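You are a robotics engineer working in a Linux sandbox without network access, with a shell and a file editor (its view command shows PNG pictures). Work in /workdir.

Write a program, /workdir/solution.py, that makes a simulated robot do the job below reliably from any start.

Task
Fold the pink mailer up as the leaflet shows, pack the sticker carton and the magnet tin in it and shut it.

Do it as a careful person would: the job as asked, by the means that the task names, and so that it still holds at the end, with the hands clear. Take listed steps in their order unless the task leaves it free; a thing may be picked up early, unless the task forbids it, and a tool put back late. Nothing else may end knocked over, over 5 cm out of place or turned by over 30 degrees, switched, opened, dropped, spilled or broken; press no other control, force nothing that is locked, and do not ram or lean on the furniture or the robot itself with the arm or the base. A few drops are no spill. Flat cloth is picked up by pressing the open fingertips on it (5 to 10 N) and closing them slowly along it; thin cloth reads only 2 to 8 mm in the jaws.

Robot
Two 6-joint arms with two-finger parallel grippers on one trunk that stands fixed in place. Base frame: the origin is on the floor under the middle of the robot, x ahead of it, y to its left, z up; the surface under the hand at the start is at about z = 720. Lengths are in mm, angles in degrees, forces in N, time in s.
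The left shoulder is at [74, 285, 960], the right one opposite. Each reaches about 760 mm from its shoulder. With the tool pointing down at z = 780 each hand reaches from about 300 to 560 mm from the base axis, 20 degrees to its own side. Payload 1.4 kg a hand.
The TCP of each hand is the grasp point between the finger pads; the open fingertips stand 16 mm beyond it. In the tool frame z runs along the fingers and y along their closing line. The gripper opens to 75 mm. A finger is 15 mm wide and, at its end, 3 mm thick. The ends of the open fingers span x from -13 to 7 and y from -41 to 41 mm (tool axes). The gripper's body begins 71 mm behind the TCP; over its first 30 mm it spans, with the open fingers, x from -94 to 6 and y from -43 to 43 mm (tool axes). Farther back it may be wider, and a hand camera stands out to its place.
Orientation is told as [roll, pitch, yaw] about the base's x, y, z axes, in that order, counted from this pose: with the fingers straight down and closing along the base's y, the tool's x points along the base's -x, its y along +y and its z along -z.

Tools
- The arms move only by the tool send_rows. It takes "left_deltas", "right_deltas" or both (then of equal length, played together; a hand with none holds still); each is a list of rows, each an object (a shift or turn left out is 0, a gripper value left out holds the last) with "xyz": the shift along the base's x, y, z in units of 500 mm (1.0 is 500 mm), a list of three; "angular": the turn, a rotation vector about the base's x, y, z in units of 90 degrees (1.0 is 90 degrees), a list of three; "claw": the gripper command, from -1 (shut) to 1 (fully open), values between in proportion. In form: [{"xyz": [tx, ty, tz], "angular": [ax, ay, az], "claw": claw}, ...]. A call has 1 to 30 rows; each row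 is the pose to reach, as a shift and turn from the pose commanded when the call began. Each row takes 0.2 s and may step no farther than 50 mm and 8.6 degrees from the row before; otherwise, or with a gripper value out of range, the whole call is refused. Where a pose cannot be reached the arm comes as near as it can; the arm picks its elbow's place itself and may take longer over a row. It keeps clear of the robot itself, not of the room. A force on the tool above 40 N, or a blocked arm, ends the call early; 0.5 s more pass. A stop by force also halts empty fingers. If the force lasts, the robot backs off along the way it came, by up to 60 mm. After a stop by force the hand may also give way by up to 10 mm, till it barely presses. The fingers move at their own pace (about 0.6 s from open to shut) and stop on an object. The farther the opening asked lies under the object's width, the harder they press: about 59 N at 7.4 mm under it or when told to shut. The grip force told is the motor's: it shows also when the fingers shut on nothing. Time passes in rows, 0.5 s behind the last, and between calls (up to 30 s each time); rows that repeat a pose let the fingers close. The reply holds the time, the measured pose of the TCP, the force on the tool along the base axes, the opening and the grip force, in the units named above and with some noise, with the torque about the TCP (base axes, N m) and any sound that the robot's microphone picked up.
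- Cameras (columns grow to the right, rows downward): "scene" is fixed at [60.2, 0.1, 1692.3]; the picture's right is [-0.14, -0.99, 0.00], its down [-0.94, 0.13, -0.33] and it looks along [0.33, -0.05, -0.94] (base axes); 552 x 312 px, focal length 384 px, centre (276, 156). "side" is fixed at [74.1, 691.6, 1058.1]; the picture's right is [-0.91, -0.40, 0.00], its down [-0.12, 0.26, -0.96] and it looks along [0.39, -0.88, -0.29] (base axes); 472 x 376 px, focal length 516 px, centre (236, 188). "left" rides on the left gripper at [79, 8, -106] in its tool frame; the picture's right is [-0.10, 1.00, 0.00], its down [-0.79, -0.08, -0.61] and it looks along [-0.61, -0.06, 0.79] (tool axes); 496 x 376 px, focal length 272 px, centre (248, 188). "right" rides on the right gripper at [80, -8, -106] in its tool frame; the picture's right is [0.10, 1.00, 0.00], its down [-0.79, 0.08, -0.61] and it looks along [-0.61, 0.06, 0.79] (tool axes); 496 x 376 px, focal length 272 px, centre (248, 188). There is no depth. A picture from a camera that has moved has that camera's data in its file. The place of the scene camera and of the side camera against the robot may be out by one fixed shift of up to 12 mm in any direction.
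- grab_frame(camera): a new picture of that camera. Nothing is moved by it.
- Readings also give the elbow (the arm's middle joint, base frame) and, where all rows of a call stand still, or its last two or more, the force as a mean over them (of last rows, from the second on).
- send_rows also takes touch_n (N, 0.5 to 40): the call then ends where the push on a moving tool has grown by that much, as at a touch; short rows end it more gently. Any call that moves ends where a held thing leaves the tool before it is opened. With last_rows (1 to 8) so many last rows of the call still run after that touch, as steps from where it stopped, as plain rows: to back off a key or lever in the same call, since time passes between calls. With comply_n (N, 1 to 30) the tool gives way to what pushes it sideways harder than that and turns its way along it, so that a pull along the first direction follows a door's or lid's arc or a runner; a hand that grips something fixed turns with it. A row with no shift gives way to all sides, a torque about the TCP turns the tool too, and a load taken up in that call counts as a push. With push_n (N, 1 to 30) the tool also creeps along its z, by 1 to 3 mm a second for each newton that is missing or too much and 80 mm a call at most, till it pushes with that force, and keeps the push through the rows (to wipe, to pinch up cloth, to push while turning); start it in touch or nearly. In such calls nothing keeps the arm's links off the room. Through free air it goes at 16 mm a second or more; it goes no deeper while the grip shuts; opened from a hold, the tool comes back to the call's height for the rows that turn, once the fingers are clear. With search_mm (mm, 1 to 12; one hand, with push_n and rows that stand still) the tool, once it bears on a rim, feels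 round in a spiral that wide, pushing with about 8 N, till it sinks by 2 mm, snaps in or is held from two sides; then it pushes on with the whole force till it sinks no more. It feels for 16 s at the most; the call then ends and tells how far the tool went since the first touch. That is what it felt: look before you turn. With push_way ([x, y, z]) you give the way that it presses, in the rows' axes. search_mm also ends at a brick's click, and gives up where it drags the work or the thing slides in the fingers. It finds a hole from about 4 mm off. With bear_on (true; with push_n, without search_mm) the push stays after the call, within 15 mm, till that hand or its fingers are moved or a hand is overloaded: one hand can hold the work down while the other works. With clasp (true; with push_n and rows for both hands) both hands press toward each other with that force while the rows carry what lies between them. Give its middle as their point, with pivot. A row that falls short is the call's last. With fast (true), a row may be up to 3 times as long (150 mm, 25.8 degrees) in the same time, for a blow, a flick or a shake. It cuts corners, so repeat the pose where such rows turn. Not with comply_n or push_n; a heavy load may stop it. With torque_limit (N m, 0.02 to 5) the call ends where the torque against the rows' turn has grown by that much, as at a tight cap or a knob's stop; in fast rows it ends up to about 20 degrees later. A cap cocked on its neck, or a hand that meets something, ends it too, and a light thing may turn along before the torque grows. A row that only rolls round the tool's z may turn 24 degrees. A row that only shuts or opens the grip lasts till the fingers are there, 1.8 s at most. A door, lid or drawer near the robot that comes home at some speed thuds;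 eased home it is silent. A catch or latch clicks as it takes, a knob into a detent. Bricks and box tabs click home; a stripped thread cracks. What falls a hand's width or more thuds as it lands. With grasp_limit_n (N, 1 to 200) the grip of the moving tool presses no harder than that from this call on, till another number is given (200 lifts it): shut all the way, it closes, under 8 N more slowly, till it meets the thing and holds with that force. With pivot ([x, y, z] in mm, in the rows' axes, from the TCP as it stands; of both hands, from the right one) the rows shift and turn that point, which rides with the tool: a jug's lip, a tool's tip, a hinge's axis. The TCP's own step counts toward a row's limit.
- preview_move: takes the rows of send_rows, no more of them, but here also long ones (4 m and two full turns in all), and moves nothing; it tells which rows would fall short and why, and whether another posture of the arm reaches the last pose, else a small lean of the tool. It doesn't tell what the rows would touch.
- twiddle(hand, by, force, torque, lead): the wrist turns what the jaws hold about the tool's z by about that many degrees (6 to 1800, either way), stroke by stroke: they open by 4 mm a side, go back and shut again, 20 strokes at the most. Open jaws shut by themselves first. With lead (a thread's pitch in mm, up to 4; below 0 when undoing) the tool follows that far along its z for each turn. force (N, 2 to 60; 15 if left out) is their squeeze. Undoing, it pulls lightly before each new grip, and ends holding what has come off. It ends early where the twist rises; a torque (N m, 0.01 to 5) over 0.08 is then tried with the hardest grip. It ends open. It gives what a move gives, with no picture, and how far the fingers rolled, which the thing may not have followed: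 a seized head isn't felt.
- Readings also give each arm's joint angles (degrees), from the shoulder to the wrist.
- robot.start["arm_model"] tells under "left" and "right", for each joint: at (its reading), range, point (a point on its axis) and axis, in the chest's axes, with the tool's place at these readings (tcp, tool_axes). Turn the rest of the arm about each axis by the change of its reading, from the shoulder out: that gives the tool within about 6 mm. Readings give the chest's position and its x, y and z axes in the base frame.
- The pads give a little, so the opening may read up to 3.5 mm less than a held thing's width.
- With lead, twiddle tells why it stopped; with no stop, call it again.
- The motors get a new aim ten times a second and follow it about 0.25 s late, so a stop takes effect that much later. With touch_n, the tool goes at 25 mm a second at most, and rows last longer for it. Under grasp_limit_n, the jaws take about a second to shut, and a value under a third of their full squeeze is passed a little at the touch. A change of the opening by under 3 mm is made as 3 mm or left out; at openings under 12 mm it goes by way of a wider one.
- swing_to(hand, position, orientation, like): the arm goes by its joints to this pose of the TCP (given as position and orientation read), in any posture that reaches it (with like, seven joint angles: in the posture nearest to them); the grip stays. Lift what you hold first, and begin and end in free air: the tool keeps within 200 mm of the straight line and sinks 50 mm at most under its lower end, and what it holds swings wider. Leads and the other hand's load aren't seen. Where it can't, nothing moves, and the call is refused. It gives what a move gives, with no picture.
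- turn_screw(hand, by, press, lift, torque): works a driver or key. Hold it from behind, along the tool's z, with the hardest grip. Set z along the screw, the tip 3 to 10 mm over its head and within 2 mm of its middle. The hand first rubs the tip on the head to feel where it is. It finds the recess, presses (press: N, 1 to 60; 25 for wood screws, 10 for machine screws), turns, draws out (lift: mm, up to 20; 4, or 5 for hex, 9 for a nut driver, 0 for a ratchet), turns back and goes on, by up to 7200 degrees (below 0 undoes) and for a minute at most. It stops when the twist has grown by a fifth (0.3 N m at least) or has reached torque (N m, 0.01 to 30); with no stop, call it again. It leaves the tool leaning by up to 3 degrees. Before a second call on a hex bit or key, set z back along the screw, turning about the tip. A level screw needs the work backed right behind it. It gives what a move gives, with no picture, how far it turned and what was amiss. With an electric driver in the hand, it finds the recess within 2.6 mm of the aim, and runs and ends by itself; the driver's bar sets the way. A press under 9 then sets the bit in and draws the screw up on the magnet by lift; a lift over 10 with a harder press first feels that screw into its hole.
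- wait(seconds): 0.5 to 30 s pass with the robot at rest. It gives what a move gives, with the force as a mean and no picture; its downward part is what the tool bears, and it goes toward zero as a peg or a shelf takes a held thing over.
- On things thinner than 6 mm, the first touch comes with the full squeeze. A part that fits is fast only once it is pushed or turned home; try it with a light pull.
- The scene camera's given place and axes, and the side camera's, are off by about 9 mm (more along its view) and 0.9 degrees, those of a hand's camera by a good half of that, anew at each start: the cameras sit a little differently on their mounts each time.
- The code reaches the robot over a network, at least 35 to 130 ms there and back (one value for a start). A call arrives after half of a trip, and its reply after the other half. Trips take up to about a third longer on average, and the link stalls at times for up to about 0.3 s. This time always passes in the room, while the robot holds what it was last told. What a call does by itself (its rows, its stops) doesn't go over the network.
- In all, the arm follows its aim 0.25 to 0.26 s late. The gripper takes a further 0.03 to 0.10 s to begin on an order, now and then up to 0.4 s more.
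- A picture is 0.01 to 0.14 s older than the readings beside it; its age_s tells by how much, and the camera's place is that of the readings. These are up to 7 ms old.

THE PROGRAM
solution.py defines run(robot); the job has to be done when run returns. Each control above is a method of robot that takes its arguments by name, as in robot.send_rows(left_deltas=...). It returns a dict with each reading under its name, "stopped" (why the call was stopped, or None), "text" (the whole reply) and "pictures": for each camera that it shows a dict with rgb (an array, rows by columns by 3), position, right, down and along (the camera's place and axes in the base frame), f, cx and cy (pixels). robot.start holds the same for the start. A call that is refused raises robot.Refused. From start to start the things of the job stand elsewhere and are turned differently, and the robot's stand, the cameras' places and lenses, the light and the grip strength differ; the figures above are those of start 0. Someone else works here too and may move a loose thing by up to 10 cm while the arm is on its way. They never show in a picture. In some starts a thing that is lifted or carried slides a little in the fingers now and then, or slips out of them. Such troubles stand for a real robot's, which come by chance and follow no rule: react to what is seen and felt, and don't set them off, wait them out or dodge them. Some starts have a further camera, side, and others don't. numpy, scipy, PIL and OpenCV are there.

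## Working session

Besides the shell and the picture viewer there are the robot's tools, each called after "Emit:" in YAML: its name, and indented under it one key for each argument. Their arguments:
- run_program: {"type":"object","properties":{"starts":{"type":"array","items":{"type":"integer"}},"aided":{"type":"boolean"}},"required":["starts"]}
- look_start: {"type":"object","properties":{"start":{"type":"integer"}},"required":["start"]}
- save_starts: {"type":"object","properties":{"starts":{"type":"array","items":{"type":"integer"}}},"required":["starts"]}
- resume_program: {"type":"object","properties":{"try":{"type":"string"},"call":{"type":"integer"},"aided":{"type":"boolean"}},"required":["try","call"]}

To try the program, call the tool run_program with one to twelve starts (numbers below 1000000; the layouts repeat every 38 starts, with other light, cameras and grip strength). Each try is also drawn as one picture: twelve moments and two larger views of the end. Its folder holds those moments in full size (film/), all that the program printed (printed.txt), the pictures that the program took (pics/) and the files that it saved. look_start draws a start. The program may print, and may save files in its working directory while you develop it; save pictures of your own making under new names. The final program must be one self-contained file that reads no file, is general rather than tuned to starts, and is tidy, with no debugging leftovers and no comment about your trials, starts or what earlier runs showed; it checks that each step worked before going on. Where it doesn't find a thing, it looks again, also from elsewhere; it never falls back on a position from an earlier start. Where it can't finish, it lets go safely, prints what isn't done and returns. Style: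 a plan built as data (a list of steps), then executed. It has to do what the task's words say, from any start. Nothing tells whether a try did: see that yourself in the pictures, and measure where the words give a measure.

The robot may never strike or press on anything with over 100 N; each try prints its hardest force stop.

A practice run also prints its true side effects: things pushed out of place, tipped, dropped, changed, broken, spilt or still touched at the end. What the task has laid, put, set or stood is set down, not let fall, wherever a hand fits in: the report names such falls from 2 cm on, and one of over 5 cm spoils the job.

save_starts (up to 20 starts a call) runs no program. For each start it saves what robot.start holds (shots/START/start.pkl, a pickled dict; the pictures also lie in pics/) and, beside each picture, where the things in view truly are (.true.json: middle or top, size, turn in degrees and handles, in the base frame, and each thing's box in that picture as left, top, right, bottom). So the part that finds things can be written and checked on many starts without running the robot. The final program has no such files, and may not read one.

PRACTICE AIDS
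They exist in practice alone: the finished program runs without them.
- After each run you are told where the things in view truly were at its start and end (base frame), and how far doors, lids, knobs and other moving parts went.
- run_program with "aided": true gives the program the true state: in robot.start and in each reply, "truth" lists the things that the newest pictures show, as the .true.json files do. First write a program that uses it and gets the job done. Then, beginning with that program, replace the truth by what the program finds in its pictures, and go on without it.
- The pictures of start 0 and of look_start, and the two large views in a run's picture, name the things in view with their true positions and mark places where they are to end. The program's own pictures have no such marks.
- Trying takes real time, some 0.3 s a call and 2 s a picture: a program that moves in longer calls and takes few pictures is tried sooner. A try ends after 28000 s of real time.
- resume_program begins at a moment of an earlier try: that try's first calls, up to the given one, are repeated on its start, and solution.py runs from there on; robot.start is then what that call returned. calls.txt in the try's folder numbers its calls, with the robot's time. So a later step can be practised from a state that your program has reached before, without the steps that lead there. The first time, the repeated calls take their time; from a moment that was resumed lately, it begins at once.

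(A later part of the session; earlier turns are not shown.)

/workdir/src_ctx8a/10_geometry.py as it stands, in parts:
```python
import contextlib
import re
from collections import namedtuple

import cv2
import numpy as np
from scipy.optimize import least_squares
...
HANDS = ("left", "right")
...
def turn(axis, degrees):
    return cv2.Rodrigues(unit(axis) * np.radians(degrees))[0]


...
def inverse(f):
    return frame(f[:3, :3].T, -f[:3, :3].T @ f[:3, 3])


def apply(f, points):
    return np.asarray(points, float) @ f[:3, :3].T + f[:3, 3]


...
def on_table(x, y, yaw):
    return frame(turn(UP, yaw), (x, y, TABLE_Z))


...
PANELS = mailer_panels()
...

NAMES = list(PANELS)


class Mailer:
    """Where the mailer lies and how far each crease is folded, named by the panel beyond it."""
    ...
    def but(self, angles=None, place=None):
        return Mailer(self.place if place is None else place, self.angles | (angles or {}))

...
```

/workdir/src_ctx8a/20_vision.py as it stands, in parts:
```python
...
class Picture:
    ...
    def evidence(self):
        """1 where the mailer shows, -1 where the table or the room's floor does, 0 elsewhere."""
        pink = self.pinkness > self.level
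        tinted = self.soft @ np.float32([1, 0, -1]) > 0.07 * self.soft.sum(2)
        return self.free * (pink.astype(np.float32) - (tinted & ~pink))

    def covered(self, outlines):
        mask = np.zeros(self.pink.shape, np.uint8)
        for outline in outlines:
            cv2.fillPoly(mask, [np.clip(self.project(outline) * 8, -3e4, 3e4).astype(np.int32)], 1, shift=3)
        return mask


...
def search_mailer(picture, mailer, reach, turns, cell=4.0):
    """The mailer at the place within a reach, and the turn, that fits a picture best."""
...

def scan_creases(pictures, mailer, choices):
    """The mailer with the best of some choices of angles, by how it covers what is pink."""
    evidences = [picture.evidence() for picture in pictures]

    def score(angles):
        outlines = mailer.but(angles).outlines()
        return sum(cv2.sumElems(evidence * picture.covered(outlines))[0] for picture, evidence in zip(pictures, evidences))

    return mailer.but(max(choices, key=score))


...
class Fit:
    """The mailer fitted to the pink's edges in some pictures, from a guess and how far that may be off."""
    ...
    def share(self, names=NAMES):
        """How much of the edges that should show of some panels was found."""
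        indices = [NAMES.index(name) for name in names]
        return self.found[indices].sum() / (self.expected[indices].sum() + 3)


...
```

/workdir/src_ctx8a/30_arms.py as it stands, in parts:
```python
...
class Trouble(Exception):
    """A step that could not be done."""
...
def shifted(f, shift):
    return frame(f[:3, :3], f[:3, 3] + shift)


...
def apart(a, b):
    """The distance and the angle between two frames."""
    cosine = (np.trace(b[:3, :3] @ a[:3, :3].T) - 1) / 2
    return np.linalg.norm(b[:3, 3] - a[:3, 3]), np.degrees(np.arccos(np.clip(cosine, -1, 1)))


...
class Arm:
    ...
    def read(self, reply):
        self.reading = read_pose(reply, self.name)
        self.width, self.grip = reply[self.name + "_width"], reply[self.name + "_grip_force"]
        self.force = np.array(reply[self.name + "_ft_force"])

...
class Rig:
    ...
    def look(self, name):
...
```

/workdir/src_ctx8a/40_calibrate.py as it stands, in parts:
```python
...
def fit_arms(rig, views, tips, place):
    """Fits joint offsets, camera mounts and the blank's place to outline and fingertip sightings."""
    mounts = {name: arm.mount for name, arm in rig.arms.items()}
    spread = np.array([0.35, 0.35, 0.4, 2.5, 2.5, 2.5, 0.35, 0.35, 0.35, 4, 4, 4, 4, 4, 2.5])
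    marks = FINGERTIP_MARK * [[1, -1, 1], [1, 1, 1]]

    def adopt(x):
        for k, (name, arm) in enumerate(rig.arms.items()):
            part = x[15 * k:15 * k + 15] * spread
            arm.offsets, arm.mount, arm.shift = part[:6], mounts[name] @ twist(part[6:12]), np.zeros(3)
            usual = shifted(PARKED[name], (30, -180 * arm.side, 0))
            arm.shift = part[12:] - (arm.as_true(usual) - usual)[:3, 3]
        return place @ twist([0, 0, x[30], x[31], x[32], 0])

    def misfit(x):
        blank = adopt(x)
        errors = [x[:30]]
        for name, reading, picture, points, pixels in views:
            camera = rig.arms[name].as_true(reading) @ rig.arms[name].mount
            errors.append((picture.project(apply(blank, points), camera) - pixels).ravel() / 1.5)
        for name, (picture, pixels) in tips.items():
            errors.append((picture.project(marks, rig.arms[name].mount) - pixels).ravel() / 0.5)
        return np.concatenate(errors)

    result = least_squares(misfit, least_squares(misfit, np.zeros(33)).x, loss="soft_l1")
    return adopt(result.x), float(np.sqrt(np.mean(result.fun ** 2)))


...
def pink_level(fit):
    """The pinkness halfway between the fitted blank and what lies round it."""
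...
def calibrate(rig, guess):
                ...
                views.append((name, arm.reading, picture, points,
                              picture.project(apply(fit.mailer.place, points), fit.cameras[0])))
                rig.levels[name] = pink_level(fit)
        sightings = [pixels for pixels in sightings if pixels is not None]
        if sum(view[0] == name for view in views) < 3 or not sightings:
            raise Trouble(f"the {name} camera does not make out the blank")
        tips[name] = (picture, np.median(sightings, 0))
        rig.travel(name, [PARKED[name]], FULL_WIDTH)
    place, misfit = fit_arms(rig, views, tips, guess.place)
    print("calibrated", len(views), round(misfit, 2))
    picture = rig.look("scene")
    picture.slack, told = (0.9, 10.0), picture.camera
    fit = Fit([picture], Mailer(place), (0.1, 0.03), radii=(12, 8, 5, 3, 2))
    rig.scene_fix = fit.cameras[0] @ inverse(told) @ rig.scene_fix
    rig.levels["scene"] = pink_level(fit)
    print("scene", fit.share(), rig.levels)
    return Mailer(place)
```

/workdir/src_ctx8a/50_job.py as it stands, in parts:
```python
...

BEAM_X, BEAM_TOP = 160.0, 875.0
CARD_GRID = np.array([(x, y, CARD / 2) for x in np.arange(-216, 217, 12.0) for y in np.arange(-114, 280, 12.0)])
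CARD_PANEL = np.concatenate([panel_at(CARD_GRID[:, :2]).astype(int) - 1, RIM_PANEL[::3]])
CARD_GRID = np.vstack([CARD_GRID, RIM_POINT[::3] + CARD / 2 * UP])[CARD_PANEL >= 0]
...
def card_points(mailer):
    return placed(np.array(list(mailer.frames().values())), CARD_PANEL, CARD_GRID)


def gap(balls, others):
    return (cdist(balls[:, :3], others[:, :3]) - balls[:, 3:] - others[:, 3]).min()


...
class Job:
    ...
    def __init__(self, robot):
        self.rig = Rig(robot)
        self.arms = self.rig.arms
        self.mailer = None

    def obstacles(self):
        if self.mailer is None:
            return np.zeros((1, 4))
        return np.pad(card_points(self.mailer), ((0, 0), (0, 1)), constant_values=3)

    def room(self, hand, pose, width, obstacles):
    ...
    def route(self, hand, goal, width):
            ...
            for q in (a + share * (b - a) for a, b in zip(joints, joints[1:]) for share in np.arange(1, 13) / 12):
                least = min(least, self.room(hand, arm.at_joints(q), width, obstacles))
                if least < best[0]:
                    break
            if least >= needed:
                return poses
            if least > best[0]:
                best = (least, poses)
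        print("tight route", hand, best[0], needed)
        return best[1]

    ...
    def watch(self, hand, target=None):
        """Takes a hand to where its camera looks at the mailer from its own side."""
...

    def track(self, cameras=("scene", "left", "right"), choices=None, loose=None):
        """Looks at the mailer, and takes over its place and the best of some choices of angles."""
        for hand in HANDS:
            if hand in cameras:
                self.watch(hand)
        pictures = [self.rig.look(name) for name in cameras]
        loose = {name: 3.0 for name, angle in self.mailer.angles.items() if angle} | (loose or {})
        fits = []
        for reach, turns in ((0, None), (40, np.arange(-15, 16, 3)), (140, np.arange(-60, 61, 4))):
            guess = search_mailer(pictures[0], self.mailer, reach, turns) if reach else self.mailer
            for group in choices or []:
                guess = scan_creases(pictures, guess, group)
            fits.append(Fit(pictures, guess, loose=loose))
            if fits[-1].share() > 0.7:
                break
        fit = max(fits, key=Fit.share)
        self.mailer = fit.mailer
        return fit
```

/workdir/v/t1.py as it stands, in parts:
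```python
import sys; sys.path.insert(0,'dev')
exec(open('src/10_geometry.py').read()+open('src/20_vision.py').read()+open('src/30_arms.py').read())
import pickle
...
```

View /workdir/v/m.png

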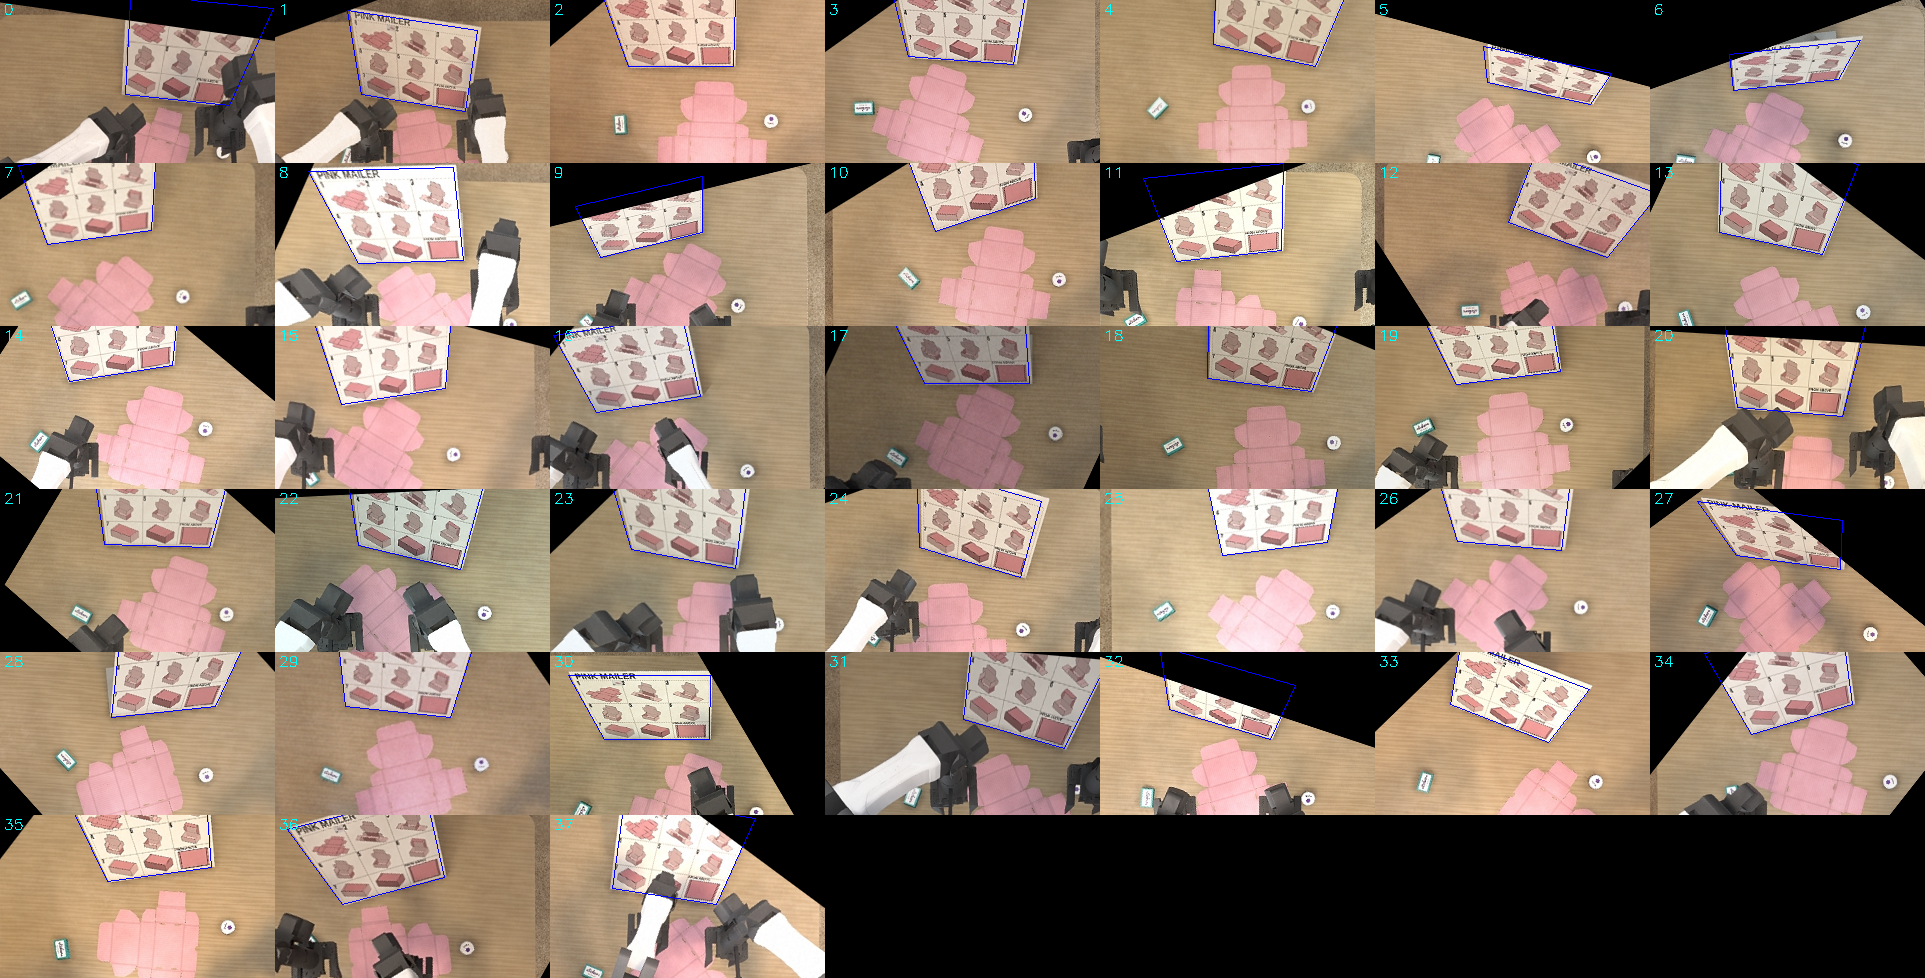

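```bash
cd /workdir && df -h . | tail -1 && du -sh runs && cp -r src src_ctx9a && python3 - <<'EOF'
import re
def sub(f,a,b,cnt=1):
    s=open(f).read(); assert a in s,(f,a); open(f,'w').write(s.replace(a,b,cnt))
sub('src/10_geometry.py','import contextlib\nimport re\nfrom collections import namedtuple\n','import contextlib\nimport itertools\nimport re\nfrom collections import namedtuple\nfrom functools import partial\n')
sub('src/20_vision.py','''def scan_creases(pictures, mailer, choices):
    """The mailer with the best of some choices of angles, by how it covers what is pink."""
    evidences = [picture.evidence() for picture in pictures]
''','''def scan_creases(pictures, mailer, ranges):
    """The mailer with the angles, of some ranges or as they are, at which it best covers what is pink."""
    evidences = [picture.evidence() for picture in pictures]
    choices = [{}] + [dict(zip(ranges, values)) for values in itertools.product(*ranges.values())]
''')
sub('src/20_vision.py','''        return sum(cv2.sumElems(evidence * picture.covered(outlines))[0] for picture, evidence in zip(pictures, evidences))
''','''        change = sum(abs(angle - mailer.angles[name]) for name, angle in angles.items())
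        return sum(cv2.sumElems(evidence * picture.covered(outlines))[0] for picture, evidence in zip(pictures, evidences)) - change
''')
# calibration
sub('src/40_calibrate.py','''    place, misfit = fit_arms(rig, views, tips, guess.place)
    print("calibrated", len(views), round(misfit, 2))
    picture = rig.look("scene")
    picture.slack, told = (0.9, 10.0), picture.camera
    fit = Fit([picture], Mailer(place), (0.1, 0.03), radii=(12, 8, 5, 3, 2))
    rig.scene_fix = fit.cameras[0] @ inverse(told) @ rig.scene_fix
    rig.levels["scene"] = pink_level(fit)
    print("scene", fit.share(), rig.levels)
    return Mailer(place)''','''    picture = rig.look("scene")
    seen = find_blank(picture)
    if np.any(np.array(apart(seen.place, guess.place)) > (5, 1.5)):
        raise Trouble("the blank was moved")
    place = fit_arms(rig, views, tips, guess.place)
    picture.slack, told = (0.9, 10.0), picture.camera
    picture.camera = place @ inverse(seen.place) @ told
    fit = Fit([picture], Mailer(place), (0.1, 0.03), radii=(5, 3, 2))
    rig.scene_fix = fit.cameras[0] @ inverse(told) @ rig.scene_fix
    rig.levels["scene"] = pink_level(fit)
    return Mailer(place)''')
sub('src/40_calibrate.py','''    result = least_squares(misfit, least_squares(misfit, np.zeros(33)).x, loss="soft_l1")
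    return adopt(result.x), float(np.sqrt(np.mean(result.fun ** 2)))
''','''    return adopt(least_squares(misfit, least_squares(misfit, np.zeros(33)).x, loss="soft_l1").x)


def find_blank(picture):
    fit = Fit([picture], search_mailer(picture, Mailer(on_table(400, -50, 0)), 360, np.arange(0, 360, 5), 6), radii=(5, 3, 2))
    if fit.share() < 0.5 or fit.found.sum() < 120:
        raise Trouble("the blank is not to be seen")
    return fit.mailer
''')
# job
sub('src/50_job.py','''def gap(balls, others):''','''def balls_at(points, radius):
    return np.pad(points, ((0, 0), (0, 1)), constant_values=radius)


LEAFLET_GRID = np.array([turn((0, 1, 0), -LEAFLET_LEAN) @ (height, y, -15)
                         for height in range(0, 301, 25) for y in np.linspace(-0.5, 0.5, 18) * LEAFLET_WIDTH])
THING_GRID = np.array([(x, y, THING_HEIGHT / 2) for x in (-28, 0, 28) for y in (-18, 0, 18)])


def gap(balls, others):''')
sub('src/50_job.py','''        self.mailer = None

    def obstacles(self):
        if self.mailer is None:
            return np.zeros((1, 4))
        return np.pad(card_points(self.mailer), ((0, 0), (0, 1)), constant_values=3)
''','''        self.mailer = self.leaflet = None
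        self.things, self.packed, self.locked = {}, set(), set()

    def obstacles(self):
        balls = [np.zeros((1, 4))] + [balls_at(apply(place, THING_GRID), 10) for place in self.things.values()]
        if self.mailer is not None:
            balls.append(balls_at(card_points(self.mailer), 3))
        if self.leaflet is not None:
            balls.append(balls_at(apply(self.leaflet, LEAFLET_GRID), 17))
        return np.vstack(balls)

    def station(self, yaw, y=0.0, mailer=None):
        """Where the mailer is worked on at some turn: as far out as the arms like it and the leaflet allows."""
        place = on_table(WORK_X, y, yaw)
        outline = card_points((mailer or self.mailer).but(place=place))
        points = apply(inverse(self.leaflet), np.vstack([outline, place[:3, 3] + (HANDS_ROOM, 0, 0)]))
        points = points[np.abs(points[:, 1]) < LEAFLET_WIDTH / 2 + 40]
        excess = (points[:, 0] - points[:, 2] / np.tan(np.radians(LEAFLET_LEAN))).max(initial=-np.inf) + 14
        return shifted(place, (-max(0.0, excess) / self.leaflet[0, 0], 0, 0))
''')
sub('src/50_job.py','BEAM_X, BEAM_TOP = 160.0, 875.0\n','BEAM_X, BEAM_TOP = 160.0, 875.0\nWORK_X, HANDS_ROOM = 420.0, 180.0\n')
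sub('src/50_job.py','''        print("tight route", hand, best[0], needed)
''','')
s=open('src/50_job.py').read()
i=s.index('    def track(self')
s=s[:i]+'''    def track(self, *ranges, hands=HANDS):
        """Looks at the mailer, and takes over its place and its angles, which may have changed within some ranges."""
        for hand in hands:
            self.watch(hand)
        pictures = [self.rig.look(name) for name in ("scene", *hands)]
        fixed = {f"{side} {part}" for side in self.locked for part in SIDE_PARTS}
        fits = []
        for reach, turns in ((0, None), (40, np.arange(-15, 16, 3)), (140, np.arange(-60, 61, 4))):
            guess = search_mailer(pictures[0], self.mailer, reach, turns) if reach else self.mailer
            for group in ranges:
                guess = scan_creases(pictures, guess, group)
            loose = {name: 3.0 for name, angle in guess.angles.items() if angle and name not in fixed}
            fits.append(Fit(pictures, guess, loose=loose | {name: 8.0 for group in ranges for name in group}))
            if fits[-1].share() > 0.7:
                break
        fit = max(fits, key=Fit.share)
        self.mailer = fit.mailer
        return fit

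    def assume(self, angles):
        self.mailer = self.mailer.but(angles)
'''
open('src/50_job.py','w').write(s)
sub('src/10_geometry.py','NAMES = list(PANELS)\n','NAMES = list(PANELS)\nSIDE_PARTS = ("outer", "top", "inner", "front ear", "back ear")\n')
EOF
grep -n "track(" src/*.py
```

```text
/dev/vda        252G  2.2G   79G   3% /
632M	runs
src/50_job.py:122:    def track(self, *ranges, hands=HANDS):
```

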